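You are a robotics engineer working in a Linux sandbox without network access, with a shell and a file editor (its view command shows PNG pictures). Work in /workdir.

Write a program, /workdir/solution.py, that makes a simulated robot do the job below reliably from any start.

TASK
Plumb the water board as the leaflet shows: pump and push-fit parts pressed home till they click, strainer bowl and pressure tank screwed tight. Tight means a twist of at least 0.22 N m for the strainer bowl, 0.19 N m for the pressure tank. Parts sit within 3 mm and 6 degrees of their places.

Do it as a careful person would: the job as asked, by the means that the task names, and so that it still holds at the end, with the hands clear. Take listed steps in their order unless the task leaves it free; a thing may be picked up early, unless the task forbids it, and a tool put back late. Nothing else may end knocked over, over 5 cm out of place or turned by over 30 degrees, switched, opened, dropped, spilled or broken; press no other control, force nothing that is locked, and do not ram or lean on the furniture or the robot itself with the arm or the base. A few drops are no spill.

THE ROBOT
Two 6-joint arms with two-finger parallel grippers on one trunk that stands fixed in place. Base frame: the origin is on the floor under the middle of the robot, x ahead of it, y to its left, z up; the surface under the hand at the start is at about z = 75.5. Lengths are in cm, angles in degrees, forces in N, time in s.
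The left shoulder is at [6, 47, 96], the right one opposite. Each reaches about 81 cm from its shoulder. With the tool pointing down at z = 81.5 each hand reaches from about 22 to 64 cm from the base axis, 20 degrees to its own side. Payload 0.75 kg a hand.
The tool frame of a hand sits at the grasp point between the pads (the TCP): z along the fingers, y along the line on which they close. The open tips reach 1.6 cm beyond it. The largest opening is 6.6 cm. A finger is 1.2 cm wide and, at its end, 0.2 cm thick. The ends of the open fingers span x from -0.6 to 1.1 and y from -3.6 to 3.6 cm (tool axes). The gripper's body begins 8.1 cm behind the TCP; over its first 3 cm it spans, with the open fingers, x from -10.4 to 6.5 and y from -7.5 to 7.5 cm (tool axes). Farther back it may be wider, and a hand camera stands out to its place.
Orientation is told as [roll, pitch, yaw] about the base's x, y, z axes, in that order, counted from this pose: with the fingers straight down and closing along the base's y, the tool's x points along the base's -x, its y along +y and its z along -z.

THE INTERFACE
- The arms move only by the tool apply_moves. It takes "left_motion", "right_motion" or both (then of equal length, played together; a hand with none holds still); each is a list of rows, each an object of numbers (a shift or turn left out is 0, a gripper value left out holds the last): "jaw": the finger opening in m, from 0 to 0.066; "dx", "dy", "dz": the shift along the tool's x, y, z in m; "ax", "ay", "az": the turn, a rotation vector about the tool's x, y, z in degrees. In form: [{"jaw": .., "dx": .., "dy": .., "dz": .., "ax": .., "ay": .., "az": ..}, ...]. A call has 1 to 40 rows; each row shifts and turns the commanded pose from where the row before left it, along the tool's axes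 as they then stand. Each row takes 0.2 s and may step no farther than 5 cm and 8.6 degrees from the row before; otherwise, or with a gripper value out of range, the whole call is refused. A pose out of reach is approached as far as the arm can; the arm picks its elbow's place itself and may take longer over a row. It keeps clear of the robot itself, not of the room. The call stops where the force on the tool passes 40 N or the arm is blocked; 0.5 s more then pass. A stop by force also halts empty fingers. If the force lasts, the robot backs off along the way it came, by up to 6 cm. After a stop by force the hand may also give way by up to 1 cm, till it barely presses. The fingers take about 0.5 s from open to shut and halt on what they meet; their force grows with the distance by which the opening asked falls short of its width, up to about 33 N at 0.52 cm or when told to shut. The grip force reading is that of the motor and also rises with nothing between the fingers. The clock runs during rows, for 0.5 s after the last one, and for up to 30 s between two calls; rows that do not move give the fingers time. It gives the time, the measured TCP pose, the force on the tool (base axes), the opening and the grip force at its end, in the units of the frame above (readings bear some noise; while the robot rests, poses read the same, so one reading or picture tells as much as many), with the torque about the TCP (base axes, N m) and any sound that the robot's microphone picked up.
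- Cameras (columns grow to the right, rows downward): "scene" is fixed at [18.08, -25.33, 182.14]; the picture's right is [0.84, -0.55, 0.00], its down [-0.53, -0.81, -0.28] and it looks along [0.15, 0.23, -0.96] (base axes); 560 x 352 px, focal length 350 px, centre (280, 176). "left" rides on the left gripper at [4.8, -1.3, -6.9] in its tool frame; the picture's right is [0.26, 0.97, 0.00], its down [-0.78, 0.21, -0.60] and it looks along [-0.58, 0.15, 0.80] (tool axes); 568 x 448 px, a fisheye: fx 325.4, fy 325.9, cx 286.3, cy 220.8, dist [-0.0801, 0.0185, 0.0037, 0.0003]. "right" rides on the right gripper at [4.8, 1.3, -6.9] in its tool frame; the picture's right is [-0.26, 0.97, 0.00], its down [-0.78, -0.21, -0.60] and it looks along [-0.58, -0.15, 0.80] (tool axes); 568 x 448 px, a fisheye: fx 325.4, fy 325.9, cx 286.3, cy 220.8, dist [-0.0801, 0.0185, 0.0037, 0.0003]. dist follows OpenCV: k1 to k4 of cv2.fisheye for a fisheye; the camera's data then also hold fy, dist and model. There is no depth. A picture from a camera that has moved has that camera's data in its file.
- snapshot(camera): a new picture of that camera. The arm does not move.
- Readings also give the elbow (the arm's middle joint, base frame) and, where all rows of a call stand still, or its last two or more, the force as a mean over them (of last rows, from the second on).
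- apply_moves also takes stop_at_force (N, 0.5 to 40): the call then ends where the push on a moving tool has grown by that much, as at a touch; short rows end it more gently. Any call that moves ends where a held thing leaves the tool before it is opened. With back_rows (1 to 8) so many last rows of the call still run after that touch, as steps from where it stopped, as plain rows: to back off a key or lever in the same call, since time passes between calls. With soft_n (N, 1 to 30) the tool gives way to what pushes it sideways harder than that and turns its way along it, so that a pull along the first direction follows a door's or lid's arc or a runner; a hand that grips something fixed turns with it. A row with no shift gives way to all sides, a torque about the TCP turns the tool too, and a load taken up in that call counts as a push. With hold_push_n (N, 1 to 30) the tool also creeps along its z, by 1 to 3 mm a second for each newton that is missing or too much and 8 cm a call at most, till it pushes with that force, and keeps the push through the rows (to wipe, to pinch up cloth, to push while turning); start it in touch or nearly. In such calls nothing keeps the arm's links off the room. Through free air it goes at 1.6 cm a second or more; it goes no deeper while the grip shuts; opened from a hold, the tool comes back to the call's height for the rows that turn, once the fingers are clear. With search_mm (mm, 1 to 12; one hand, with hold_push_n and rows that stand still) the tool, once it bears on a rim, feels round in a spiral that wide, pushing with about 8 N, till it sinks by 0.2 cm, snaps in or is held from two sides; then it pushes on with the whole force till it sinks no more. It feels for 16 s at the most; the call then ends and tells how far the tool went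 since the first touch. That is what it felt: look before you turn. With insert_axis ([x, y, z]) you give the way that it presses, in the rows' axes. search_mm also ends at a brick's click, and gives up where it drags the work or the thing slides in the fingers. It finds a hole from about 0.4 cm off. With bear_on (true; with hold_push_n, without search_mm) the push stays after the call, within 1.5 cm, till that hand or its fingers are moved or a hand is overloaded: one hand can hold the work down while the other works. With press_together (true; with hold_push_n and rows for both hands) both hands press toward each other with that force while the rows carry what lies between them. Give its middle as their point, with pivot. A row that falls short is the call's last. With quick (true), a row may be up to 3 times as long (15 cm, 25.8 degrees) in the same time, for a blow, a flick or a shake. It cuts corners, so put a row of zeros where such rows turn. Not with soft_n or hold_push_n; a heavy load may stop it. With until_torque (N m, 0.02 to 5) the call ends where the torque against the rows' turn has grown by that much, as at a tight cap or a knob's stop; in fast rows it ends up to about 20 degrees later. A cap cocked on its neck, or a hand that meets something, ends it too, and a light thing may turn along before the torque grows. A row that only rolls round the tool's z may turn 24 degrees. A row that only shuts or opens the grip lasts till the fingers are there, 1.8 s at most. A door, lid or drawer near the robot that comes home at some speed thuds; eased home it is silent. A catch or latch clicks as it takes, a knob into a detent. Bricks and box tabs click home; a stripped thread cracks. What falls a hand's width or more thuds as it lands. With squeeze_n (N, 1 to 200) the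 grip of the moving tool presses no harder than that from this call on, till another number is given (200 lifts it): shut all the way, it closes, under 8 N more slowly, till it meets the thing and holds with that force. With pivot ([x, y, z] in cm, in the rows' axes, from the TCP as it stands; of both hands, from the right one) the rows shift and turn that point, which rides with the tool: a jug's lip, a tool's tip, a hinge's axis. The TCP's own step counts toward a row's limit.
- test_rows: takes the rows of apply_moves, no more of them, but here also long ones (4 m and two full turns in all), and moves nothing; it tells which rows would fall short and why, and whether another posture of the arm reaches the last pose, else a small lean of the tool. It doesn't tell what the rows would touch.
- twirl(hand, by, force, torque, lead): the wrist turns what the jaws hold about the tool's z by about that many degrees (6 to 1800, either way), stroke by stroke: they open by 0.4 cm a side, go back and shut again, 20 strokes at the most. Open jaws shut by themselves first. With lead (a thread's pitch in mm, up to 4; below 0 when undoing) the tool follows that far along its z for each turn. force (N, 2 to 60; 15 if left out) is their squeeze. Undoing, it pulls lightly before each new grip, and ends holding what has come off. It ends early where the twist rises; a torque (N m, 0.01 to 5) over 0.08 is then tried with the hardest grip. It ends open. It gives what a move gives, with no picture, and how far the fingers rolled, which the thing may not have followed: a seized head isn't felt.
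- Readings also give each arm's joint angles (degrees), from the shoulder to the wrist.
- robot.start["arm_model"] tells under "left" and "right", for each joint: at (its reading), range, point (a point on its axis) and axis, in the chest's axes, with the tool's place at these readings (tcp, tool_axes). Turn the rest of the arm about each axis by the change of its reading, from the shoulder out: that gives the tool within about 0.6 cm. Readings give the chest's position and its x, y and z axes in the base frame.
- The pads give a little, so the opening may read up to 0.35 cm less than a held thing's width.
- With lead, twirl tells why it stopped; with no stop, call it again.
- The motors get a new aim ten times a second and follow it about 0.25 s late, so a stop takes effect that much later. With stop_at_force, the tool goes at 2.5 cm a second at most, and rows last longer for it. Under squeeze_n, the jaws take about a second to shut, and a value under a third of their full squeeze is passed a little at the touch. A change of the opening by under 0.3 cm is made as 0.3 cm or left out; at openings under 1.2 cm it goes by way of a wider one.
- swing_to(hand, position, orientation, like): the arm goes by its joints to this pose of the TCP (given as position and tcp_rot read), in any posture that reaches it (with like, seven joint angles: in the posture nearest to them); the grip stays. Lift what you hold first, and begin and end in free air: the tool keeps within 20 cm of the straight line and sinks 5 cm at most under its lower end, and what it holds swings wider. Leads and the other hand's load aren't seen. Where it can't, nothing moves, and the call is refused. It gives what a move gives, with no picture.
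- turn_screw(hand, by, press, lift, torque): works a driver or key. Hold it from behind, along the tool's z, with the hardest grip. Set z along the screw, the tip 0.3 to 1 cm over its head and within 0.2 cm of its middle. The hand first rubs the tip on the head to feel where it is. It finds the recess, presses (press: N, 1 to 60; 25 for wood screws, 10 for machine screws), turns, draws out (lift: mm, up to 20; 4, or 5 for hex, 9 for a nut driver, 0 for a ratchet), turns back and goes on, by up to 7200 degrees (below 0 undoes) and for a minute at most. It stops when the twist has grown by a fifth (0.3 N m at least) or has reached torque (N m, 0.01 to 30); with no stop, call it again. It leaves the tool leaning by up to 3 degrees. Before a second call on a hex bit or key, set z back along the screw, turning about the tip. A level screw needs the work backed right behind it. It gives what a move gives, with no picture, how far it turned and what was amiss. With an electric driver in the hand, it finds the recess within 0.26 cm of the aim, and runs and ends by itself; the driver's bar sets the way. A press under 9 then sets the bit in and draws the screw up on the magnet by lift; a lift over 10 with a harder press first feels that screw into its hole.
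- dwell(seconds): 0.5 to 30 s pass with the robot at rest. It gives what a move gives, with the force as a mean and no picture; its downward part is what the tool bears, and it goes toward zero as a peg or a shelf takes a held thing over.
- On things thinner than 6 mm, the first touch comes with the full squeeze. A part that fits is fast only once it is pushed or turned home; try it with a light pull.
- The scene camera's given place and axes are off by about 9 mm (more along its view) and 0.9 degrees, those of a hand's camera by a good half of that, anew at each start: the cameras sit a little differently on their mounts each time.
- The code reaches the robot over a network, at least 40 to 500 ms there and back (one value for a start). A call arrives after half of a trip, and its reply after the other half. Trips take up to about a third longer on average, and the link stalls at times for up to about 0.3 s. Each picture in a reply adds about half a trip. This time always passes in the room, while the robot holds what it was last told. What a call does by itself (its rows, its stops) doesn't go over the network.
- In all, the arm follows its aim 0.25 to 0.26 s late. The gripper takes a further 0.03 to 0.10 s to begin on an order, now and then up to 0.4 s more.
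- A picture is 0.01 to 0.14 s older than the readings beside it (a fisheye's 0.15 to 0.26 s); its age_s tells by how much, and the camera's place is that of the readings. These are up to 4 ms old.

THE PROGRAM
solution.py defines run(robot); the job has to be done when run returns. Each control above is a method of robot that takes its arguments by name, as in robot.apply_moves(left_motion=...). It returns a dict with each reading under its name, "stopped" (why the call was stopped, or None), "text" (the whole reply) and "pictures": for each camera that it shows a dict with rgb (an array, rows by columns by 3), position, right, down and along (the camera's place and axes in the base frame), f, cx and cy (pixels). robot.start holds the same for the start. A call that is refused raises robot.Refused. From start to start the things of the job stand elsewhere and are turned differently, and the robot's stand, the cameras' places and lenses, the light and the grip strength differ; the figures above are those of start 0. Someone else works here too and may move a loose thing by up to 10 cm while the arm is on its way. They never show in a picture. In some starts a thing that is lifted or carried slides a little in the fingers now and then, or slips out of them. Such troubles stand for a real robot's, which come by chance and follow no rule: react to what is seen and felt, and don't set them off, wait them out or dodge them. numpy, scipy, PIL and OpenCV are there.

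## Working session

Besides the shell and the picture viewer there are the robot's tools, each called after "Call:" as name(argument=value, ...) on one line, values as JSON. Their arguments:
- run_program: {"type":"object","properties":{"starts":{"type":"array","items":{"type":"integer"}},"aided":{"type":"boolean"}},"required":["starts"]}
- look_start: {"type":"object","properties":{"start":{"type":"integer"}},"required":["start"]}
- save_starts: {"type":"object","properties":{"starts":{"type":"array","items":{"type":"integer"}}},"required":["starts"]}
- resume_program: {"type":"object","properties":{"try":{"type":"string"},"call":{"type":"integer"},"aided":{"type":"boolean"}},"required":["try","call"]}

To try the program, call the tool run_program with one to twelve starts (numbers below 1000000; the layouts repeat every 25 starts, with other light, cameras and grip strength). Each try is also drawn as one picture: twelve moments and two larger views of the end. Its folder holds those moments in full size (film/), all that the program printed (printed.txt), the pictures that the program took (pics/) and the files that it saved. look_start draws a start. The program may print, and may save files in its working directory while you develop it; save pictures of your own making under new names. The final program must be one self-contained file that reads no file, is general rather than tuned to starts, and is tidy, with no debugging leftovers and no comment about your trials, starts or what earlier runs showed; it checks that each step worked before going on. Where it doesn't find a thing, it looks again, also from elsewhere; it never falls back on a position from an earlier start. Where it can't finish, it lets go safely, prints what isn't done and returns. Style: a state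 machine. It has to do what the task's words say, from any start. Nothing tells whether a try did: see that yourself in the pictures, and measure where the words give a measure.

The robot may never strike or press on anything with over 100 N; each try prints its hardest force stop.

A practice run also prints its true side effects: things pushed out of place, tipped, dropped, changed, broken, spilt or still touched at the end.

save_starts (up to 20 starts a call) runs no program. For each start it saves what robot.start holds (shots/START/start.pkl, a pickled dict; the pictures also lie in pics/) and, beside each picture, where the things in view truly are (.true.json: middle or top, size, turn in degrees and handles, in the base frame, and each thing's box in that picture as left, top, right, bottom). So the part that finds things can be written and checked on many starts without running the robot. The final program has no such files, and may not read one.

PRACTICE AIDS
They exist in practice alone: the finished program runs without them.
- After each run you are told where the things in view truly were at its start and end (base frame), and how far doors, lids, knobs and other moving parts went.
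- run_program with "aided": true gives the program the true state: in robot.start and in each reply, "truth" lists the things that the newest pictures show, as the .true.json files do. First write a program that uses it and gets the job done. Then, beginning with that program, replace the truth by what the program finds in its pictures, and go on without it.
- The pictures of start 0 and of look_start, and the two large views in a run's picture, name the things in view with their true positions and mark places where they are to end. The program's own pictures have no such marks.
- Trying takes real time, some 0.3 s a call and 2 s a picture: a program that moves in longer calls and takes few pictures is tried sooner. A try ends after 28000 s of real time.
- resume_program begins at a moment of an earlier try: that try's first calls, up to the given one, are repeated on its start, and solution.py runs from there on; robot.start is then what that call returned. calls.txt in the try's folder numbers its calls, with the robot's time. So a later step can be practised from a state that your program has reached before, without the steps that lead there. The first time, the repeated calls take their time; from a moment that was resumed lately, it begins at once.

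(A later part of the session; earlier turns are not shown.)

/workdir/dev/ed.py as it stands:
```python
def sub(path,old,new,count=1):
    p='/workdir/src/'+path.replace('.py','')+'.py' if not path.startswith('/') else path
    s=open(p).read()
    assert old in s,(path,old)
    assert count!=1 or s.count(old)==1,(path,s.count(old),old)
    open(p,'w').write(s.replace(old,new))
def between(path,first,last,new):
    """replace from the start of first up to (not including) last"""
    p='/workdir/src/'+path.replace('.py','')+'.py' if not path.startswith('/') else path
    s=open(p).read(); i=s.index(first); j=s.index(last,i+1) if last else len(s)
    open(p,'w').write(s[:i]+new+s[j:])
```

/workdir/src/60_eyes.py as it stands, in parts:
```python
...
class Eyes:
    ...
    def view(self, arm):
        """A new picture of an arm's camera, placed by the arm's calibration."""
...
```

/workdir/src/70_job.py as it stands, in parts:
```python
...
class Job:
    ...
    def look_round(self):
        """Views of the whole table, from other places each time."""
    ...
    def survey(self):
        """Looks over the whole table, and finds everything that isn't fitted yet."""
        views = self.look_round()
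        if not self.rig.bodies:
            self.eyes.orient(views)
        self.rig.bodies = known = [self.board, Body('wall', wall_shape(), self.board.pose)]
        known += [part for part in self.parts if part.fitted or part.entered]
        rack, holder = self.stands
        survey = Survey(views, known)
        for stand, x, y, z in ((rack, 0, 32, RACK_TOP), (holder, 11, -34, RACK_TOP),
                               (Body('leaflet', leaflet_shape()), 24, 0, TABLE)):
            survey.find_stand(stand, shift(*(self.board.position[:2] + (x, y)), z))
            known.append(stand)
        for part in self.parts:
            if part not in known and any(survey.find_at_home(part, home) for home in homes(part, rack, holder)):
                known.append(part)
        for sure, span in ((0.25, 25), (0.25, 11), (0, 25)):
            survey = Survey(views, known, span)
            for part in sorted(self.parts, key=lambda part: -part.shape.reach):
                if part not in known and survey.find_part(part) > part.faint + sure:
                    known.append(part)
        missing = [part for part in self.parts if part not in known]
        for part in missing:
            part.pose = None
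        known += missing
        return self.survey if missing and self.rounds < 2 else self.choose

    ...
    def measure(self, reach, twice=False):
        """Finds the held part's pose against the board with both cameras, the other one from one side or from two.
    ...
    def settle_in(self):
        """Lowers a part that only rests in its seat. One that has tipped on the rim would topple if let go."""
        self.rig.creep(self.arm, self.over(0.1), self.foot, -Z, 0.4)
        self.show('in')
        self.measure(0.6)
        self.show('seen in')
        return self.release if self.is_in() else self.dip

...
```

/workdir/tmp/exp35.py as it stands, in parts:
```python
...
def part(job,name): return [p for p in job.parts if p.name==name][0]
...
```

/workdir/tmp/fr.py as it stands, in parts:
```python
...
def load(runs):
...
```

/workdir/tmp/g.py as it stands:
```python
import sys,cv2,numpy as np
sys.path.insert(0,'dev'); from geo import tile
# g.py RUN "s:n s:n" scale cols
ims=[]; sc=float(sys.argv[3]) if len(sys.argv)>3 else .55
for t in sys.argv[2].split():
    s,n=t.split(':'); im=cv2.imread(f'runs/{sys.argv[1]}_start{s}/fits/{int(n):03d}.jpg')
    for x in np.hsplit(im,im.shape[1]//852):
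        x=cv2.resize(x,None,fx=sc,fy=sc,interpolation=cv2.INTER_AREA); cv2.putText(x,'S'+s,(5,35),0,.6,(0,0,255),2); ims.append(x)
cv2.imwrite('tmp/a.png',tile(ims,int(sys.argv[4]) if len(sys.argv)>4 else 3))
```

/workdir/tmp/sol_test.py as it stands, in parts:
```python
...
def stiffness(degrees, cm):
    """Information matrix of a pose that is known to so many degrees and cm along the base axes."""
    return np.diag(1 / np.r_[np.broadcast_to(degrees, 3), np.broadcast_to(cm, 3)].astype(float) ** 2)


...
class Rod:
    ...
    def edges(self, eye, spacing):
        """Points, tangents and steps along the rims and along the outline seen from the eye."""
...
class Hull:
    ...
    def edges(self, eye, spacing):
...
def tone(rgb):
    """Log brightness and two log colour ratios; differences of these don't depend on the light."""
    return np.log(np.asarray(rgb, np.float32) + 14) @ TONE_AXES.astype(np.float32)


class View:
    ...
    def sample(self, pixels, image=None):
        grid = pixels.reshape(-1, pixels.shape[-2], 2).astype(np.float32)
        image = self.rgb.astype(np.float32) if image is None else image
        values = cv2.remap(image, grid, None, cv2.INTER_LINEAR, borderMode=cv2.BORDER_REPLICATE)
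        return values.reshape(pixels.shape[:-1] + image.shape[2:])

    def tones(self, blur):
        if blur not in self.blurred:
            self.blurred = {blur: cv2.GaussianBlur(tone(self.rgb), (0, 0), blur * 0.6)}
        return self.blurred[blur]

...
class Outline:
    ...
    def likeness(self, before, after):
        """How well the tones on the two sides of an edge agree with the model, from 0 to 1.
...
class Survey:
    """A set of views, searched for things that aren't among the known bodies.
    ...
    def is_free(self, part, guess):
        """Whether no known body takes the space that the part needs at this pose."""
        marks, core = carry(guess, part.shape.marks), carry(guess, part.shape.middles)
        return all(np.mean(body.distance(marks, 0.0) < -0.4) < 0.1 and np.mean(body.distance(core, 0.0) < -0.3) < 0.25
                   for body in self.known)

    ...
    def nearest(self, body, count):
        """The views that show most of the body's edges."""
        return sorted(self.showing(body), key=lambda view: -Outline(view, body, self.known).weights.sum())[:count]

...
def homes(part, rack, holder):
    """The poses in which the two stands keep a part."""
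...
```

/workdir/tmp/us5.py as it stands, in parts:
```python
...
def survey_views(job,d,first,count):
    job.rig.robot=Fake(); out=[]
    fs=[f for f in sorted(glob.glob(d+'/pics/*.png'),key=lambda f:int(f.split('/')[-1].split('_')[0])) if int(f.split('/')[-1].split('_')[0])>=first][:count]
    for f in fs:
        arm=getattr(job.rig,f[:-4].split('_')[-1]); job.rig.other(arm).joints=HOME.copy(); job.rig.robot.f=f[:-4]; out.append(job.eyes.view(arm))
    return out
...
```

View /workdir/tmp/a.png

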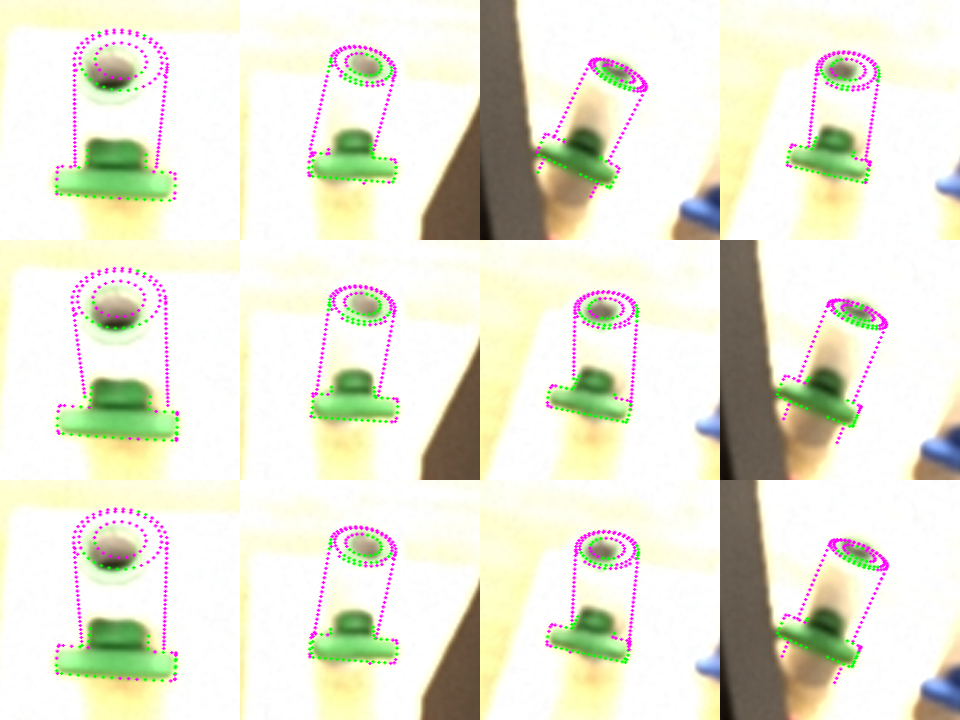

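```bash
cd /workdir && sed -n 75,209p src/40_fit.py
```

```text
        pixels = view.project(points)
        along = (view.project(points + 0.01 * tangents @ body.pose[:3, :3].T) - pixels) * 100
        normals = unit(along)[:, ::-1] * (1, -1)
        weights = trust * np.minimum(norm(along) * steps / 5, 1)
        keep = np.flatnonzero(view.shows(pixels) & (weights > 0.02))
        probes = pixels[keep] + np.array([0, -1.0, 1.0])[:, None, None] * normals[keep]
        rays = view.rays(probes)
        rays[0] = unit(points[keep] - view.position)
        depth, colour, backing, index = cast(scene, view.position, rays.reshape(-1, 3))
        tones = tone(colour.reshape(3, -1, 3)[1:])
        own = index.reshape(3, -1)[1:] == 0
        good = ((depth[:len(keep)] > norm(points[keep] - view.position) - 0.03) & own.any(0)
                & (norm(tones[0] - tones[1]) > 0.12) & (backing.reshape(3, -1)[1:] >= 0).all(0))
        keep = keep[good]
        self.local, self.normals, self.weights = local[keep], normals[keep], weights[keep]
        self.tones, self.own = tones[:, good], own[:, good]

    def __len__(self):
        return len(self.local)

    def thin(self, count):
        """Keeps about so many samples, of equal weight."""
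        total = np.cumsum(self.weights)
        keep = np.searchsorted(total, (np.arange(count) + 0.5) / count * total[-1])
        keep, self.weights = np.unique(keep, return_counts=True)
        self.local, self.normals = self.local[keep], self.normals[keep]
        self.tones, self.own = self.tones[:, keep], self.own[:, keep]

    def points(self):
        return carry(self.body.pose, self.local)

    def likeness(self, before, after):
        """How well the tones on the two sides of an edge agree with the model, from 0 to 1.

        A clear thing veils what is behind it, and dims a light ground a little.
        """
        sides, shadow = self.tones, 0
        if self.body.shape.clear:
            behind, inside = (np.where(own[:, None], after, before) for own in (self.own[0], ~self.own[0]))
            dimmed, tint = behind[..., 0] - inside[..., 0], norm(behind[..., 1:] - inside[..., 1:])
            shadow = (0.7 * np.clip(dimmed / 0.08, 0, 1) * np.clip((0.6 - dimmed) / 0.2, 0, 1) * (behind[..., 0] > 4.7)
                      * np.exp(-0.5 * (tint / 0.3) ** 2))
            veiled = tone((np.exp(behind @ np.linalg.inv(TONE_AXES)) - 14 + VEIL) / 2)
            sides = [np.where(own[:, None], veiled, behind) for own in self.own]
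        expected, seen = sides[0] - sides[1], before - after
        size, strength = norm(expected), dot(seen, unit(expected))
        score = np.clip(strength / np.clip(0.4 * size, 0.1, 0.45), 0, 1) * (strength / (norm(seen) + 1e-6)) ** 2
        for side, tones, own in zip((before, after), sides, self.own):
            spread = np.where(own, 0.35, 0.7) + 0.3 * norm(tones[..., 1:])
            score = score * np.exp(-0.5 * (norm(side[..., 1:] - tones[..., 1:]) / spread) ** 2)
        return np.maximum(score, shadow)

    def search(self, reach):
        """Finds the candidate edges on a line across each sample."""
        self.pixels = self.view.project(self.points())
        steps = np.arange(-reach - 3, reach + 4.0)
        line = self.pixels + steps[:, None, None] * self.normals
        sideways = self.normals[:, ::-1] * (1, -1)
        profile = self.view.sample(np.stack([line - sideways, line, line + sideways])).mean(0)
        tones = tone(profile)
        score = self.likeness((tones[:-6] + 2 * tones[1:-5]) / 3, (2 * tones[5:-1] + tones[6:]) / 3)
        slope = norm(2 * (profile[3:-1] - profile[1:-3]) + 0.5 * (profile[4:] - profile[:-4]))
        left, here, right = slope[:-2], slope[1:-1], slope[2:]
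        fine = 0.5 * (left - right) / np.minimum(left - 2 * here + right, -1e-6)
        self.offsets = steps[3:-3, None] + np.clip(fine, -0.5, 0.5)
        self.scores = np.where((here >= left) & (here > right) & self.view.shows(line[3:-3], 2), score, 0)

    def match(self, spread):
        """Residual in pixels, weight and gradient by the point's position, for each sample."""
        points = self.points()
        pixels = self.view.project(points)
        misses = self.offsets - dot(pixels - self.pixels, self.normals)
        merit = self.scores * np.exp(-0.5 * (misses / spread) ** 2)
        best = merit.argmax(0), np.arange(len(self))
        gradient = dot(self.view.project(points + 0.01 * np.eye(3)[:, None]) - pixels, self.normals).T * 100
        share = merit[best] / (merit.sum(0) + 0.15)
        self.found = np.minimum(2 * merit[best], 1)
        return misses[best], self.weights * share, gradient, points


class Fit:
    """Moves free cameras and bodies till the models' edges lie on the pictures' edges.

    free maps each thing to the information matrix that ties it to the pose it starts from.
    """

    def __init__(self, views, bodies, free, others=(), spreads=(10, 5, 2.5, 1.3), anchors=None):
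        self.things = list(free)
        self.anchors = {thing: thing.pose.copy() for thing in free} | (anchors or {})
        self.free = free
        scene = list(bodies) + [b for b in others if b not in bodies]
        for spread in spreads:
            self.outlines = [Outline(view, body, scene) for view in views for body in bodies
                             if view in free or body in free]
            self.outlines = [o for o in self.outlines if len(o)]
            for outline in self.outlines:
                outline.search(int(2 * spread) + 2)
            for factor in (1, 0.85, 0.7, 0.7):
                self._step(max(spread * factor, 1.2))

    def _step(self, spread):
        size = 6 * len(self.things)
        self.seen, pull = np.zeros((size, size)), np.zeros(size)
        for outline in self.outlines:
            misses, weights, gradient, points = outline.match(spread)
            jacobian = np.zeros((len(outline), size))
            for thing, sign in ((outline.body, 1), (outline.view, -1)):
                if thing in self.free:
                    at = 6 * self.things.index(thing)
                    jacobian[:, at:at + 3] = sign * np.radians(np.cross(points - thing.position, gradient))
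                    jacobian[:, at + 3:at + 6] = sign * gradient
            weighted = jacobian.T * weights / (0.8 * spread) ** 2
            self.seen += weighted @ jacobian
            pull += weighted @ misses
        self.information = self.seen.copy()
        for i, thing in enumerate(self.things):
            block = slice(6 * i, 6 * i + 6)
            self.information[block, block] += self.free[thing]
            pull[block] += self.free[thing] @ offset(thing.pose, self.anchors[thing])
        for thing, step in zip(self.things, np.linalg.solve(self.information, pull).reshape(-1, 6)):
            thing.pose = nudged(thing.pose, step)

    def support(self, body=None, view=None):
        """Share of the expected edges that were found, and the number found."""
        chosen = [o for o in self.outlines if body in (None, o.body) and view in (None, o.view)]
        found = sum(o.weights @ o.found for o in chosen)
        return found / (sum(o.weights.sum() for o in chosen) + 1e-6), found


def edge_scores(outline, pixels, blur):
    """Mean likeness of the outline at each of a stack of pixel positions."""
    image = outline.view.tones(blur)
    sides = [outline.view.sample(pixels + side * blur * outline.normals, image) for side in (-1, 1)]
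    score = outline.likeness(*sides) * outline.view.shows(pixels)
    return score @ outline.weights / outline.weights.sum()
```

```bash
cd /workdir && python3 - <<'E'
import sys; sys.path.insert(0,'dev')
from ed import *
sub('40_fit','''        tones = tone(profile)
        score = self.likeness(''','''        tones = tone(profile)
        white = ((self.tones[..., 0] > 5.3) | ~self.own).all(0)
        self.burnt = white & (profile[reach + 1:reach + 6].min((0, 2)) > 235)
        score = self.likeness(''')
sub('40_fit','''        """Share of the expected edges that were found, and the number found."""''','''        """Share of the expected edges that were found, and the number found. Glare excuses a white thing's edges."""''')
sub('40_fit','''        return found / (sum(o.weights.sum() for o in chosen) + 1e-6), found''','''        return found / (sum(o.weights @ np.maximum(o.found, 1 - 0.75 * o.burnt) for o in chosen) + 1e-6), found''')
sub('70_job','''        views = self.look_round()
        if not self.rig.bodies:''','''        views, earlier = self.look_round(), {part: part.pose for part in self.parts if part.pose is not None}
        if not self.rig.bodies:''')
sub('70_job','''            part.pose = None
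        known += missing
        return self.survey if missing and self.rounds < 2 else self.choose''','''            part.pose = earlier[part] if part in earlier and survey.is_free(part, earlier[part]) else None
        known += missing
        return self.survey if self.rounds < 2 and any(part.pose is None for part in missing) else self.choose''')
E
python3 tmp/us5.py 051_start309 42 1 19 "green valve" "homes(p,*job.stands)[0]" | tail -3;  python3 tmp/w.py 051 321 150 330 'anchor|creep|sink|settle|==|touch' | head -75
```

```text
[59.75 38.05 76.17] 0.0 -> [59.04 37.79 79.83] 0.39 87 0.37 True
[59.55 37.55 76.17] 0.0 -> [58.95 37.83 79.98] 0.39 87 0.37 True
[59.33 37.9  76.27] 0.0 -> [58.97 37.8  79.95] 0.38 85 0.36 True
150 spot .58 n=64 ste=-9.3,-.0,-.1,.0,-.2,.6 pic=46 err=[.15 -.05 .01] tilt 9.6/8
150 spot .59 n=65 ste=-9.5,.1,-.1,.0,-.2,.6 pic=47 err=[.15 -.05 .01] tilt 9.7/8
150 spot .60 n=68 ste=-9.8,.2,-.1,.0,-.2,.6 pic=48 err=[.15 -.05 .01] tilt 10.0/8
150 seen in h=.84 [.02 -.40] t-9.5,-.5 F-9,-8,5 Tz0.22 w=2.30
151 drawn 3 h=1.84 [.43 .09] t-8.6,-1.4 F8,8,-6 Tz0.00 w=2.30
156 spot .43 n=52 ste=-2.6,-.3,-.0,-.0,-.1,.1 pic=52 err=[.09 -.05 .14] tilt 2.9/2
156 spot .42 n=50 ste=-2.7,-.2,-.0,-.0,-.1,.1 pic=53 err=[.09 -.05 .15] tilt 3.0/2
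156 spot .44 n=52 ste=-2.5,-.1,-.0,-.0,-.1,.1 pic=54 err=[.10 -.05 .15] tilt 2.8/2
160 over 2 h=1.20 [.10 .15] t-.1,.1 F-2,0,4 Tz-.27 w=2.30
165 dipped h=.38 [.09 .10] t-.2,-.0 F8,7,5 Tz0.27 w=2.30
172 in h=.10 [.17 .28] t0.4,.1 F-6,-6,11 Tz0.26 w=2.30
174 spot .58 n=42 ste=-5.2,-.7,.0,-.0,-.3,.2 pic=57 err=[.14 -.25 .16] tilt 5.6/0
174 spot .58 n=41 ste=-5.2,-.8,.0,-.0,-.3,.2 pic=58 err=[.13 -.25 .16] tilt 5.6/0
174 spot .43 n=36 ste=13.0,-1.3,-.0,.0,.2,-.0 pic=59 err=[.15 -.29 -.12] tilt 12.8/0
174 seen in h=.27 [.01 -.36] t-5.6,-.5 F-6,-6,11 Tz0.26 w=2.30
175 drawn 3 h=.75 [.22 -.04] t-5.1,-.6 F11,9,-10 Tz-.08 w=2.30
176 drawn 5 h=1.95 [.45 .24] t-4.3,-1.2 F-1,-0,-6 Tz-.21 w=2.30
181 spot .47 n=65 ste=.4,-1.2,-.0,.0,.2,-.0 pic=63 err=[.09 -.10 .09] tilt 1.4/4
181 spot .57 n=71 ste=3.1,-.5,.0,.0,.3,-.1 pic=64 err=[.10 -.06 .06] tilt 3.2/4
181 spot .51 n=64 ste=3.2,-.3,.0,.0,.3,-.1 pic=65 err=[.10 -.06 .07] tilt 3.4/4
187 over 3 h=1.17 [-.01 .08] t0.1,.1 F-0,0,3 Tz-.04 w=2.30
192 dipped h=.91 [-.01 .18] t0.4,.7 F-2,-2,9 Tz0.20 w=2.30
193 dipped h=.78 [-.03 .21] t0.1,.4 F-6,-2,11 Tz-.19 w=2.30
194 dipped h=.57 [.01 .10] t-.3,.4 F3,2,10 Tz0.16 w=2.30
195 drawn 3 h=1.19 [.23 .35] t0.3,.3 F-1,-1,-8 Tz-.18 w=2.30
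201 spot .55 n=57 ste=-5.6,-1.2,-.0,.0,-.1,.4 pic=69 err=[.13 -.04 .07] tilt 5.9/5
201 spot .56 n=58 ste=-6.0,-1.4,-.0,.0,-.1,.4 pic=70 err=[.13 -.04 .06] tilt 6.3/5
201 spot .50 n=51 ste=-3.9,-1.1,-.0,.0,-.2,.4 pic=71 err=[.12 -.17 .09] tilt 4.3/5
206 over 4 h=1.27 [.04 .15] t-.1,.1 F3,2,2 Tz-.05 w=2.30
211 dipped h=.78 [-.13 .13] t0.1,.7 F8,6,6 Tz0.28 w=2.30
212 dipped h=.53 [-.12 .01] t-.1,.2 F3,4,9 Tz0.31 w=2.30
213 dipped h=.09 [-.15 -.06] t-.4,.3 F-11,-7,12 Tz-.27 w=2.30
213 in h=.09 [-.15 -.06] t-.4,.3 F-11,-7,12 Tz-.27 w=2.30
215 spot .59 n=26 ste=.2,.3,.0,-.0,-.3,.7 pic=74 err=[.19 -.36 -.18] tilt .6/1
215 spot .62 n=31 ste=3.6,.5,-.0,-.0,-.1,.9 pic=75 err=[.18 -.27 .01] tilt 3.9/1
215 spot .56 n=28 ste=-3.5,-.2,.0,-.0,-.1,1.0 pic=76 err=[.16 -.08 .12] tilt 3.2/1
215 seen in h=.72 [-.27 -.55] t0.4,.4 F-11,-7,12 Tz-.27 w=2.30
216 drawn 3 h=1.78 [.10 -.06] t1.6,-.2 F10,7,-9 Tz-.15 w=2.30
222 spot .48 n=57 ste=.4,.0,-.0,-.0,.3,.1 pic=80 err=[.10 -.07 -.03] tilt .2/1
222 spot .37 n=45 ste=.2,-1.9,.0,.0,.0,.2 pic=81 err=[.12 -.41 .03] tilt 1.8/1
222 spot .36 n=42 ste=-1.5,-2.5,.0,.1,-.3,.3 pic=82 err=[.12 -.64 .07] tilt 3.0/1
223 over 5 h=1.48 [.16 .02] t0.1,-.0 F-6,-5,4 Tz0.14 w=2.30
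230 dipped h=.89 [.02 .03] t0.4,.9 F3,2,10 Tz0.00 w=2.30
231 dipped h=.89 [.02 .02] t0.4,.8 F11,7,10 Tz0.36 w=2.30
232 dipped h=.89 [.03 .03] t0.4,.9 F9,8,10 Tz0.32 w=2.28
233 drawn 3 h=1.81 [.23 .24] t1.2,.3 F3,4,-7 Tz-.19 w=2.30
238 spot .44 n=41 ste=-3.2,-.2,.0,.0,-.1,.2 pic=86 err=[.11 -.15 .16] tilt 3.8/3
238 spot .46 n=43 ste=-5.0,-.6,.0,.0,-.2,.2 pic=87 err=[.11 -.18 .17] tilt 5.7/3
238 spot .46 n=43 ste=-5.0,-.5,.0,.0,-.2,.2 pic=88 err=[.12 -.17 .17] tilt 5.7/3
244 over 6 h=1.22 [.16 .17] t0.1,.0 F-9,-6,5 Tz-.02 w=2.30
249 dipped h=1.06 [.15 .18] t0.5,.4 F-3,-4,11 Tz-.05 w=2.28
250 dipped h=1.06 [.15 .19] t0.5,.4 F0,-2,13 Tz0.19 w=2.28
251 dipped h=1.06 [.14 .20] t0.5,.5 F1,-3,12 Tz0.22 w=2.28
257 spot .34 n=40 ste=-4.6,1.2,-.0,-.0,-.2,.1 pic=92 err=[.19 -.19 .28] tilt 3.5/3
257 spot .31 n=42 ste=27.7,1.8,.2,-.1,.6,-.1 pic=93 err=[.16 -.50 -.15] tilt 28.9/3
257 spot .28 n=34 ste=16.2,.5,.1,-.0,1.0,-.2 pic=94 err=[.15 .27 -.10] tilt 17.4/3
263 over 7 h=1.26 [-.12 .04] t0.1,-.0 F-10,-9,6 Tz0.11 w=2.30
267 dipped h=1.08 [-.08 .10] t0.2,.4 F6,3,8 Tz0.34 w=2.30
268 dipped h=1.07 [-.08 .09] t0.2,.4 F-1,0,14 Tz-.08 w=2.30
269 dipped h=1.07 [-.08 .08] t0.2,.5 F-2,-0,14 Tz-.10 w=2.30
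275 spot .41 n=37 ste=-5.3,.4,-.0,-.0,-.2,.1 pic=98 err=[.09 -.31 .19] tilt 5.9/1
275 spot .42 n=37 ste=-5.5,.8,-.0,-.0,-.4,.1 pic=99 err=[.09 -.45 .20] tilt 6.1/1
275 spot .39 n=35 ste=-7.6,.1,-.0,-.0,-.3,.2 pic=100 err=[.07 -.27 .22] tilt 8.2/1
281 over 8 h=1.26 [.20 -.01] t0.1,.1 F-5,-3,5 Tz0.10 w=2.30
286 dipped h=1.04 [.22 .05] t0.7,-.0 F7,2,7 Tz0.23 w=2.28
287 dipped h=1.04 [.21 .04] t0.4,-.1 F-2,-2,14 Tz0.31 w=2.30
288 dipped h=1.04 [.21 .06] t0.4,.1 F-4,-3,14 Tz0.07 w=2.30
294 spot .32 n=38 ste=-4.6,-.1,-.0,-.0,-.1,.1 pic=104 err=[.10 -.24 .23] tilt 4.5/2
294 spot .32 n=36 ste=16.5,-.7,.1,-.0,-.2,.0 pic=105 err=[.08 -1.04 .10] tilt 16.7/2
294 spot .30 n=38 ste=14.3,1.4,.1,-.1,1.0,-.2 pic=106 err=[.04 .24 -.10] tilt 14.5/2
296 over 9 h=1.25 [.03 .26] t-.1,-.1 F-11,-9,6 Tz-.31 w=2.30
301 dipped h=1.07 [.01 .32] t0.4,.6 F6,3,8 Tz0.37 w=2.30
302 dipped h=1.06 [.01 .32] t0.4,.8 F0,-1,13 Tz0.03 w=2.30
303 dipped h=1.05 [.00 .31] t0.4,.8 F6,5,12 Tz0.12 w=2.30
303 TROUBLE screen does not go in
```

```bash
cd /workdir && python3 tmp/g.py 051 "321:57 321:74 321:98" .6 3; python3 tmp/w.py 051 321 303 345 'anchor|creep|sink|settle|touch' | head -40
```

```text
303 dipped h=1.05 [.00 .31] t0.4,.8 F6,5,12 Tz0.12 w=2.30
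303 == dip screen
303 TROUBLE screen does not go in
303 == recover screen
305 == lift screen
306 == inspect screen
307 spot .24 n=10 ste=-.1,.1,.0,-.1,.6,-.4 pic=107 err=[.02 .34 -.27] tilt .7/2
307 spot .29 n=12 ste=.2,-.1,-.0,-.0,-.2,-.6 pic=108 err=[.10 -.44 -.55] tilt .5/2
307 way pass 19.47 lean=63.75 w=2.30
307 == hand_over screen
309 spot .31 n=13 ste=.0,-.0,.0,-.1,.6,-.4 pic=109 err=[.08 .34 -.28] tilt 21.1/20
309 spot .29 n=11 ste=-.9,-.5,-.3,.1,.5,-.4 pic=110 err=[.22 .31 -.25] tilt 21.7/20
309 take left h(0, 0, 3.2) d2.3 u0 r0 at=[35.05 -.06 102.06] tilt=21.05
311 spot .88 n=54 ste=-.1,.1,-.0,-.1,-.1,-.1 pic=111 err=[.17 -.05 .11] tilt 20.9/21
313 spot .84 n=49 ste=.3,-.4,.1,-.1,.1,-.0 pic=112 err=[.11 .03 .09] tilt 21.4/21
323 gripped miss=[.12 -.13 -.10 .04 -.04 -.09] width=2.28 wanted=2.30 lean=30.00 tilt=43.88 q=63.7,11.6,88.7,-23.1,42.0,9.2
326 == inspect screen
327 spot .64 n=35 ste=5.3,3.8,2.1,.1,-.0,-.1 pic=113 err=[.37 -.18 .01] tilt 18.8/21
327 way fix 3.25 lean=36.60 w=2.28
327 == align screen
332 spot .57 n=64 ste=-.3,.1,-.0,-.1,.0,.1 pic=116 err=[.21 -.07 .03] tilt .4/6
332 spot .57 n=65 ste=.1,-.2,.0,-.1,.0,.1 pic=117 err=[.22 -.06 .02] tilt .5/6
332 spot .59 n=66 ste=.1,-.4,.0,-.1,.0,.1 pic=118 err=[.20 -.06 .04] tilt .7/6
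332 == dip screen
335 spot .59 n=63 ste=.3,-.4,.0,.0,.0,.0 pic=121 err=[.18 -.01 .06] tilt .5/6
335 spot .62 n=67 ste=.7,-.9,.0,-.0,.1,.0 pic=122 err=[.13 .01 .07] tilt 1.1/6
335 spot .59 n=63 ste=.6,-.8,.0,-.0,.0,.0 pic=123 err=[.15 .00 .07] tilt 1.0/6
337 over 1 h=1.14 [-.02 -.06] t0.1,-.1 F-1,-1,2 Tz0.06 w=2.28
345 == enter screen
```

View /workdir/tmp/a.png

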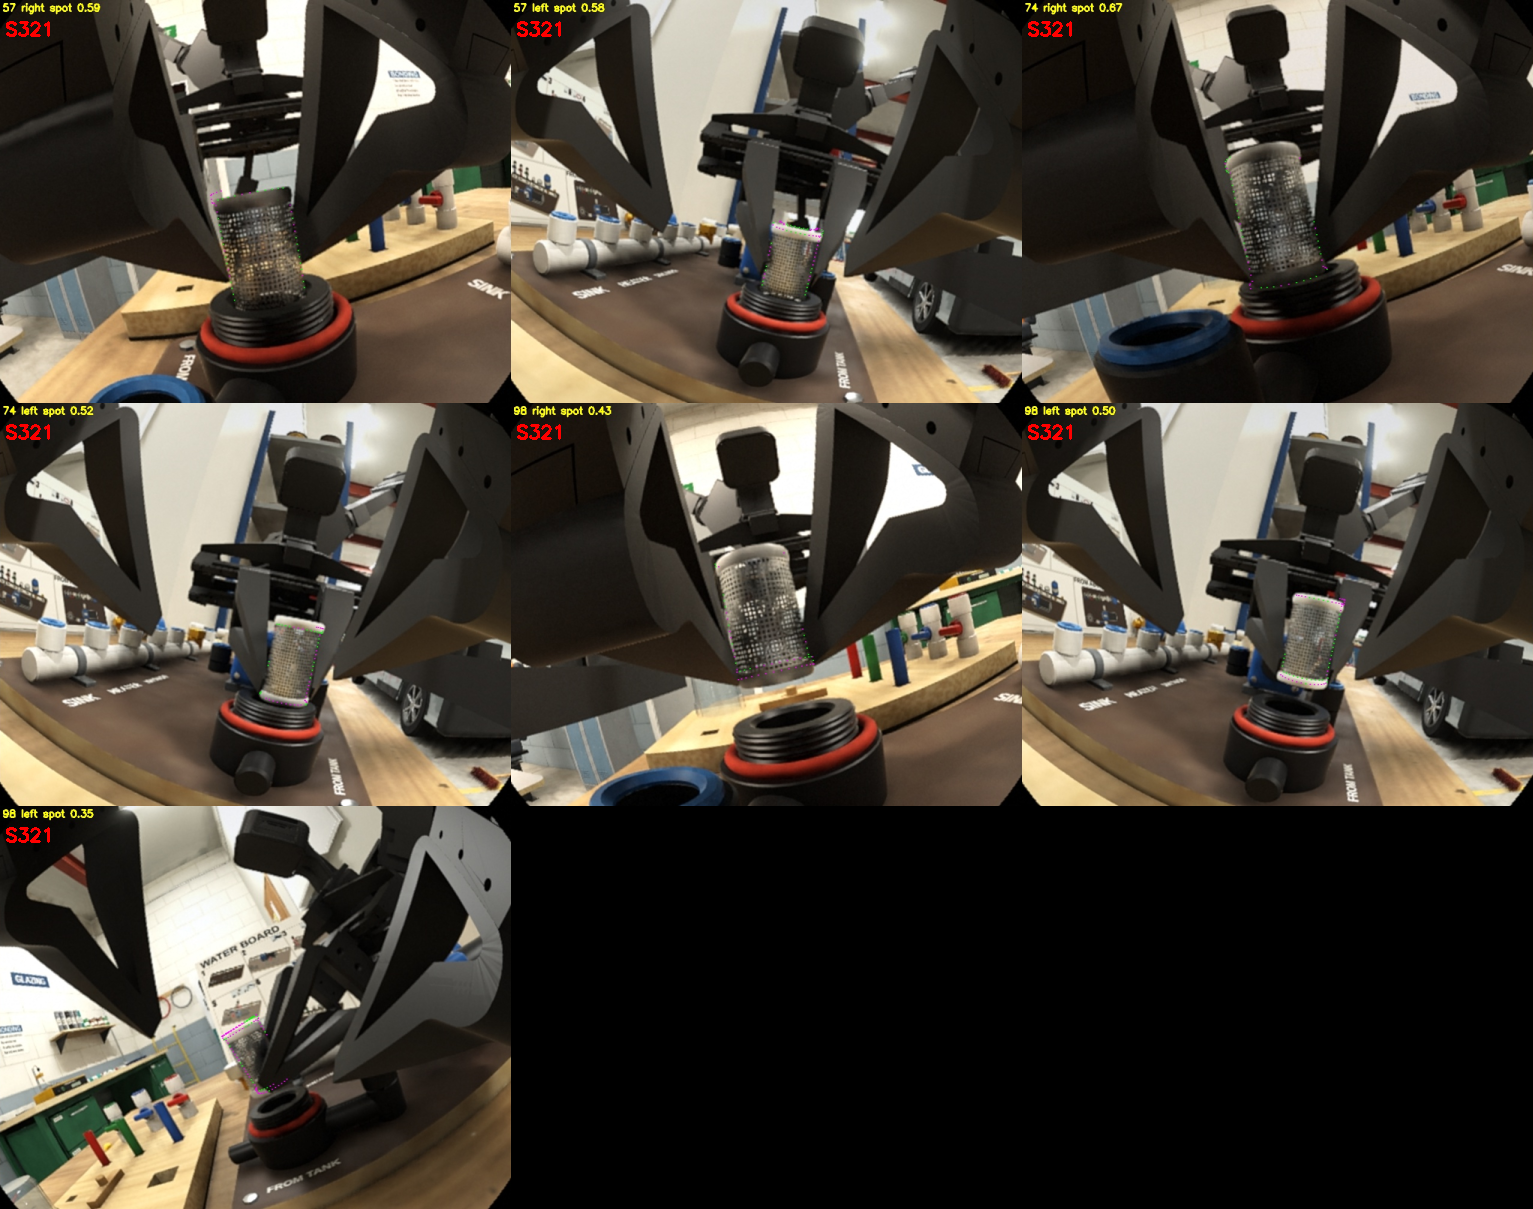

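```bash
cd /workdir && python3 - <<'E'
import sys; sys.path.insert(0,'dev')
from ed import *
sub('70_job','''        self.measure(0.6)
''','''        self.measure(0.6, twice=self.dips > 1)
''')
E
cat > tmp/f3.py <<'E'
import sys; sys.path.insert(0,'tmp')
from us5 import *
job=load('051_start309',42); p=[p for p in job.parts if p.name=='green valve'][0]
views=survey_views(job,'runs/051_start309',1,19); known=[b for b in job.rig.bodies if b is not p and b.pose is not None]; sv=Survey(views,known)
p.pose=homes(p,*job.stands)[0]; vs=[copy.copy(v) for v in sv.nearest(p,4)]
f=Fit(vs,[p],{p:stiffness((.3,.3,10),.3)}|dict.fromkeys(vs,CAMERA),known,spreads=(8,4,2.5,1.5))
for o in f.outlines:
    m=o.found<.3; px=o.view.sample(o.pixels[None])[0]
    white=((o.tones[...,0]>5.3)|~o.own).all(0)
    print(o.weights.sum().round(),o.weights@m,o.weights@(m&white),o.weights@(m&o.burnt),o.weights@(m&(px.min(1)>235)),np.unique(o.tones[...,0][o.own&m].round(2)))
E
python3 tmp/f3.py
```

```text
80.0 43.900779937643016 9.59788957835533 8.775786922324802 36.269037897849984 [4.35 4.42 4.75 5.41]
60.0 35.67368171222901 6.553547193187925 5.651026860373136 28.38918425962021 [4.35 4.42 4.75 5.41]
57.0 35.46584517655222 5.5318587434310675 3.2254649758115663 22.86354659533332 [4.35 4.42 4.75 5.41]
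53.0 30.465129896341672 7.584897271291002 3.1391428997944866 22.14544826941139 [4.35 4.42 4.75 5.41]
```

```bash
cd /workdir; ls src dev; wc -l src/*; diff -r tmp/src_bak_047 src | grep -c '^[<>]'; grep -n -i "burnt" src/*
```

```text
dev:
P.json
S.py
__pycache__
build.py
dims.py
ed.py
exp.py
exp1.py
exp2.py
exp3.py
exp_full.py
geo.py
lib0.py
models.py
tru.py
wrap.py

src:
00_head.py
05_trace.py
10_math.py
20_solids.py
30_parts.py
35_jobs.py
40_fit.py
50_arm.py
55_rig.py
60_eyes.py
62_find.py
65_plan.py
70_job.py
    23 src/00_head.py
     2 src/05_trace.py
   121 src/10_math.py
   201 src/20_solids.py
   155 src/30_parts.py
   161 src/35_jobs.py
   211 src/40_fit.py
   213 src/50_arm.py
   284 src/55_rig.py
   232 src/60_eyes.py
   220 src/62_find.py
   332 src/65_plan.py
   617 src/70_job.py
  2772 total
55
src/40_fit.py:136:        self.burnt = white & (profile[reach + 1:reach + 6].min((0, 2)) > 235)
src/40_fit.py:203:        return found / (sum(o.weights @ np.maximum(o.found, 1 - 0.75 * o.burnt) for o in chosen) + 1e-6), found
```

```bash
cd /workdir; cat src/40_fit*
```

```text
# ---------------------------------------------------------------- pictures and model fitting

TONE_AXES = np.array([[1 / 3, 1 / 3, 1 / 3], [1.0, -1.0, 0.0], [-0.7, -0.7, 1.4]]).T


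def tone(rgb):
    """Log brightness and two log colour ratios; differences of these don't depend on the light."""
    return np.log(np.asarray(rgb, np.float32) + 14) @ TONE_AXES.astype(np.float32)


class View:
    """A picture with its lens and the pose of its camera."""

    def __init__(self, picture):
        self.rgb = np.ascontiguousarray(picture['rgb'][..., :3])
        self.pose = frame(picture['along'], picture['down'], picture['position'])
        self.focal = np.array([picture['f'], picture.get('fy', picture['f'])], float)
        self.centre = np.array([picture['cx'], picture['cy']], float)
        self.dist = np.array(picture['dist']) if picture.get('model') == 'fisheye' else None
        self.size = np.array(self.rgb.shape[1::-1])
        self.hand, self.blurred = [], {}

    @property
    def position(self):
        return self.pose[:3, 3]

    def _bend(self, theta):
        if self.dist is None:
            return np.tan(np.minimum(theta, 1.5))
        return theta * np.polyval(np.r_[self.dist[::-1], 1], np.minimum(theta, 1.4) ** 2)

    def project(self, points):
        local = (points - self.position) @ self.pose[:3, :3]
        radius = np.hypot(local[..., 0], local[..., 1]) + 1e-9
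        scale = self._bend(np.arctan2(radius, local[..., 2])) / radius
        return local[..., :2] * scale[..., None] * self.focal + self.centre

    def rays(self, pixels):
        flat = (pixels - self.centre) / self.focal
        radius = norm(flat) + 1e-9
        angles = np.linspace(0, 1.4, 400)
        theta = np.interp(radius, self._bend(angles), angles)
        local = np.concatenate([flat * (np.sin(theta) / radius)[..., None], np.cos(theta)[..., None]], -1)
        return local @ self.pose[:3, :3].T

    def shows(self, pixels, margin=4):
        inside = ((pixels > margin) & (pixels < self.size - 1 - margin)).all(-1)
        return inside & (norm(pixels - self.centre) < 0.97 * self.focal[0] - margin)

    def sample(self, pixels, image=None):
        grid = pixels.reshape(-1, pixels.shape[-2], 2).astype(np.float32)
        image = self.rgb.astype(np.float32) if image is None else image
        values = cv2.remap(image, grid, None, cv2.INTER_LINEAR, borderMode=cv2.BORDER_REPLICATE)
        return values.reshape(pixels.shape[:-1] + image.shape[2:])

    def tones(self, blur):
        if blur not in self.blurred:
            self.blurred = {blur: cv2.GaussianBlur(tone(self.rgb), (0, 0), blur * 0.6)}
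        return self.blurred[blur]

    def on_level(self, pixels, z):
        """Where the rays through these pixels meet the height z."""
        rays = self.rays(pixels)
        return self.position + rays * ((z - self.position[2]) / np.minimum(rays[..., 2], -1e-3))[..., None]


class Outline:
    """The edges of a body that should show in a view, with the colours on their two sides."""

    def __init__(self, view, body, others, hidden_by_hand=True):
        self.view, self.body = view, body
        scene = [body] + [b for b in [*others, *view.hand * hidden_by_hand] if b is not body and b.pose is not None]
        local, tangents, steps, trust = body.shape.edges(carry(inverse(body.pose), view.position))
        points = carry(body.pose, local)
        pixels = view.project(points)
        along = (view.project(points + 0.01 * tangents @ body.pose[:3, :3].T) - pixels) * 100
        normals = unit(along)[:, ::-1] * (1, -1)
        weights = trust * np.minimum(norm(along) * steps / 5, 1)
        keep = np.flatnonzero(view.shows(pixels) & (weights > 0.02))
        probes = pixels[keep] + np.array([0, -1.0, 1.0])[:, None, None] * normals[keep]
        rays = view.rays(probes)
        rays[0] = unit(points[keep] - view.position)
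        depth, colour, backing, index = cast(scene, view.position, rays.reshape(-1, 3))
        tones = tone(colour.reshape(3, -1, 3)[1:])
        own = index.reshape(3, -1)[1:] == 0
        good = ((depth[:len(keep)] > norm(points[keep] - view.position) - 0.03) & own.any(0)
                & (norm(tones[0] - tones[1]) > 0.12) & (backing.reshape(3, -1)[1:] >= 0).all(0))
        keep = keep[good]
        self.local, self.normals, self.weights = local[keep], normals[keep], weights[keep]
        self.tones, self.own = tones[:, good], own[:, good]

    def __len__(self):
        return len(self.local)

    def thin(self, count):
        """Keeps about so many samples, of equal weight."""
        total = np.cumsum(self.weights)
        keep = np.searchsorted(total, (np.arange(count) + 0.5) / count * total[-1])
        keep, self.weights = np.unique(keep, return_counts=True)
        self.local, self.normals = self.local[keep], self.normals[keep]
        self.tones, self.own = self.tones[:, keep], self.own[:, keep]

    def points(self):
        return carry(self.body.pose, self.local)

    def likeness(self, before, after):
        """How well the tones on the two sides of an edge agree with the model, from 0 to 1.

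        A clear thing veils what is behind it, and dims a light ground a little.
        """
        sides, shadow = self.tones, 0
        if self.body.shape.clear:
            behind, inside = (np.where(own[:, None], after, before) for own in (self.own[0], ~self.own[0]))
            dimmed, tint = behind[..., 0] - inside[..., 0], norm(behind[..., 1:] - inside[..., 1:])
            shadow = (0.7 * np.clip(dimmed / 0.08, 0, 1) * np.clip((0.6 - dimmed) / 0.2, 0, 1) * (behind[..., 0] > 4.7)
                      * np.exp(-0.5 * (tint / 0.3) ** 2))
            veiled = tone((np.exp(behind @ np.linalg.inv(TONE_AXES)) - 14 + VEIL) / 2)
            sides = [np.where(own[:, None], veiled, behind) for own in self.own]
        expected, seen = sides[0] - sides[1], before - after
        size, strength = norm(expected), dot(seen, unit(expected))
        score = np.clip(strength / np.clip(0.4 * size, 0.1, 0.45), 0, 1) * (strength / (norm(seen) + 1e-6)) ** 2
        for side, tones, own in zip((before, after), sides, self.own):
            spread = np.where(own, 0.35, 0.7) + 0.3 * norm(tones[..., 1:])
            score = score * np.exp(-0.5 * (norm(side[..., 1:] - tones[..., 1:]) / spread) ** 2)
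        return np.maximum(score, shadow)

    def search(self, reach):
        """Finds the candidate edges on a line across each sample."""
        self.pixels = self.view.project(self.points())
        steps = np.arange(-reach - 3, reach + 4.0)
        line = self.pixels + steps[:, None, None] * self.normals
        sideways = self.normals[:, ::-1] * (1, -1)
        profile = self.view.sample(np.stack([line - sideways, line, line + sideways])).mean(0)
        tones = tone(profile)
        white = ((self.tones[..., 0] > 5.3) | ~self.own).all(0)
        self.burnt = white & (profile[reach + 1:reach + 6].min((0, 2)) > 235)
        score = self.likeness((tones[:-6] + 2 * tones[1:-5]) / 3, (2 * tones[5:-1] + tones[6:]) / 3)
        slope = norm(2 * (profile[3:-1] - profile[1:-3]) + 0.5 * (profile[4:] - profile[:-4]))
        left, here, right = slope[:-2], slope[1:-1], slope[2:]
        fine = 0.5 * (left - right) / np.minimum(left - 2 * here + right, -1e-6)
        self.offsets = steps[3:-3, None] + np.clip(fine, -0.5, 0.5)
        self.scores = np.where((here >= left) & (here > right) & self.view.shows(line[3:-3], 2), score, 0)

    def match(self, spread):
        """Residual in pixels, weight and gradient by the point's position, for each sample."""
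        points = self.points()
        pixels = self.view.project(points)
        misses = self.offsets - dot(pixels - self.pixels, self.normals)
        merit = self.scores * np.exp(-0.5 * (misses / spread) ** 2)
        best = merit.argmax(0), np.arange(len(self))
        gradient = dot(self.view.project(points + 0.01 * np.eye(3)[:, None]) - pixels, self.normals).T * 100
        share = merit[best] / (merit.sum(0) + 0.15)
        self.found = np.minimum(2 * merit[best], 1)
        return misses[best], self.weights * share, gradient, points


class Fit:
    """Moves free cameras and bodies till the models' edges lie on the pictures' edges.

    free maps each thing to the information matrix that ties it to the pose it starts from.
    """

    def __init__(self, views, bodies, free, others=(), spreads=(10, 5, 2.5, 1.3), anchors=None):
        self.things = list(free)
        self.anchors = {thing: thing.pose.copy() for thing in free} | (anchors or {})
        self.free = free
        scene = list(bodies) + [b for b in others if b not in bodies]
        for spread in spreads:
            self.outlines = [Outline(view, body, scene) for view in views for body in bodies
                             if view in free or body in free]
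            self.outlines = [o for o in self.outlines if len(o)]
            for outline in self.outlines:
                outline.search(int(2 * spread) + 2)
            for factor in (1, 0.85, 0.7, 0.7):
                self._step(max(spread * factor, 1.2))

    def _step(self, spread):
        size = 6 * len(self.things)
        self.seen, pull = np.zeros((size, size)), np.zeros(size)
        for outline in self.outlines:
            misses, weights, gradient, points = outline.match(spread)
            jacobian = np.zeros((len(outline), size))
            for thing, sign in ((outline.body, 1), (outline.view, -1)):
                if thing in self.free:
                    at = 6 * self.things.index(thing)
                    jacobian[:, at:at + 3] = sign * np.radians(np.cross(points - thing.position, gradient))
                    jacobian[:, at + 3:at + 6] = sign * gradient
            weighted = jacobian.T * weights / (0.8 * spread) ** 2
            self.seen += weighted @ jacobian
            pull += weighted @ misses
        self.information = self.seen.copy()
        for i, thing in enumerate(self.things):
            block = slice(6 * i, 6 * i + 6)
            self.information[block, block] += self.free[thing]
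            pull[block] += self.free[thing] @ offset(thing.pose, self.anchors[thing])
        for thing, step in zip(self.things, np.linalg.solve(self.information, pull).reshape(-1, 6)):
            thing.pose = nudged(thing.pose, step)

    def support(self, body=None, view=None):
        """Share of the expected edges that were found, and the number found. Glare excuses a white thing's edges."""
        chosen = [o for o in self.outlines if body in (None, o.body) and view in (None, o.view)]
        found = sum(o.weights @ o.found for o in chosen)
        return found / (sum(o.weights @ np.maximum(o.found, 1 - 0.75 * o.burnt) for o in chosen) + 1e-6), found


def edge_scores(outline, pixels, blur):
    """Mean likeness of the outline at each of a stack of pixel positions."""
    image = outline.view.tones(blur)
    sides = [outline.view.sample(pixels + side * blur * outline.normals, image) for side in (-1, 1)]
    score = outline.likeness(*sides) * outline.view.shows(pixels)
    return score @ outline.weights / outline.weights.sum()
```

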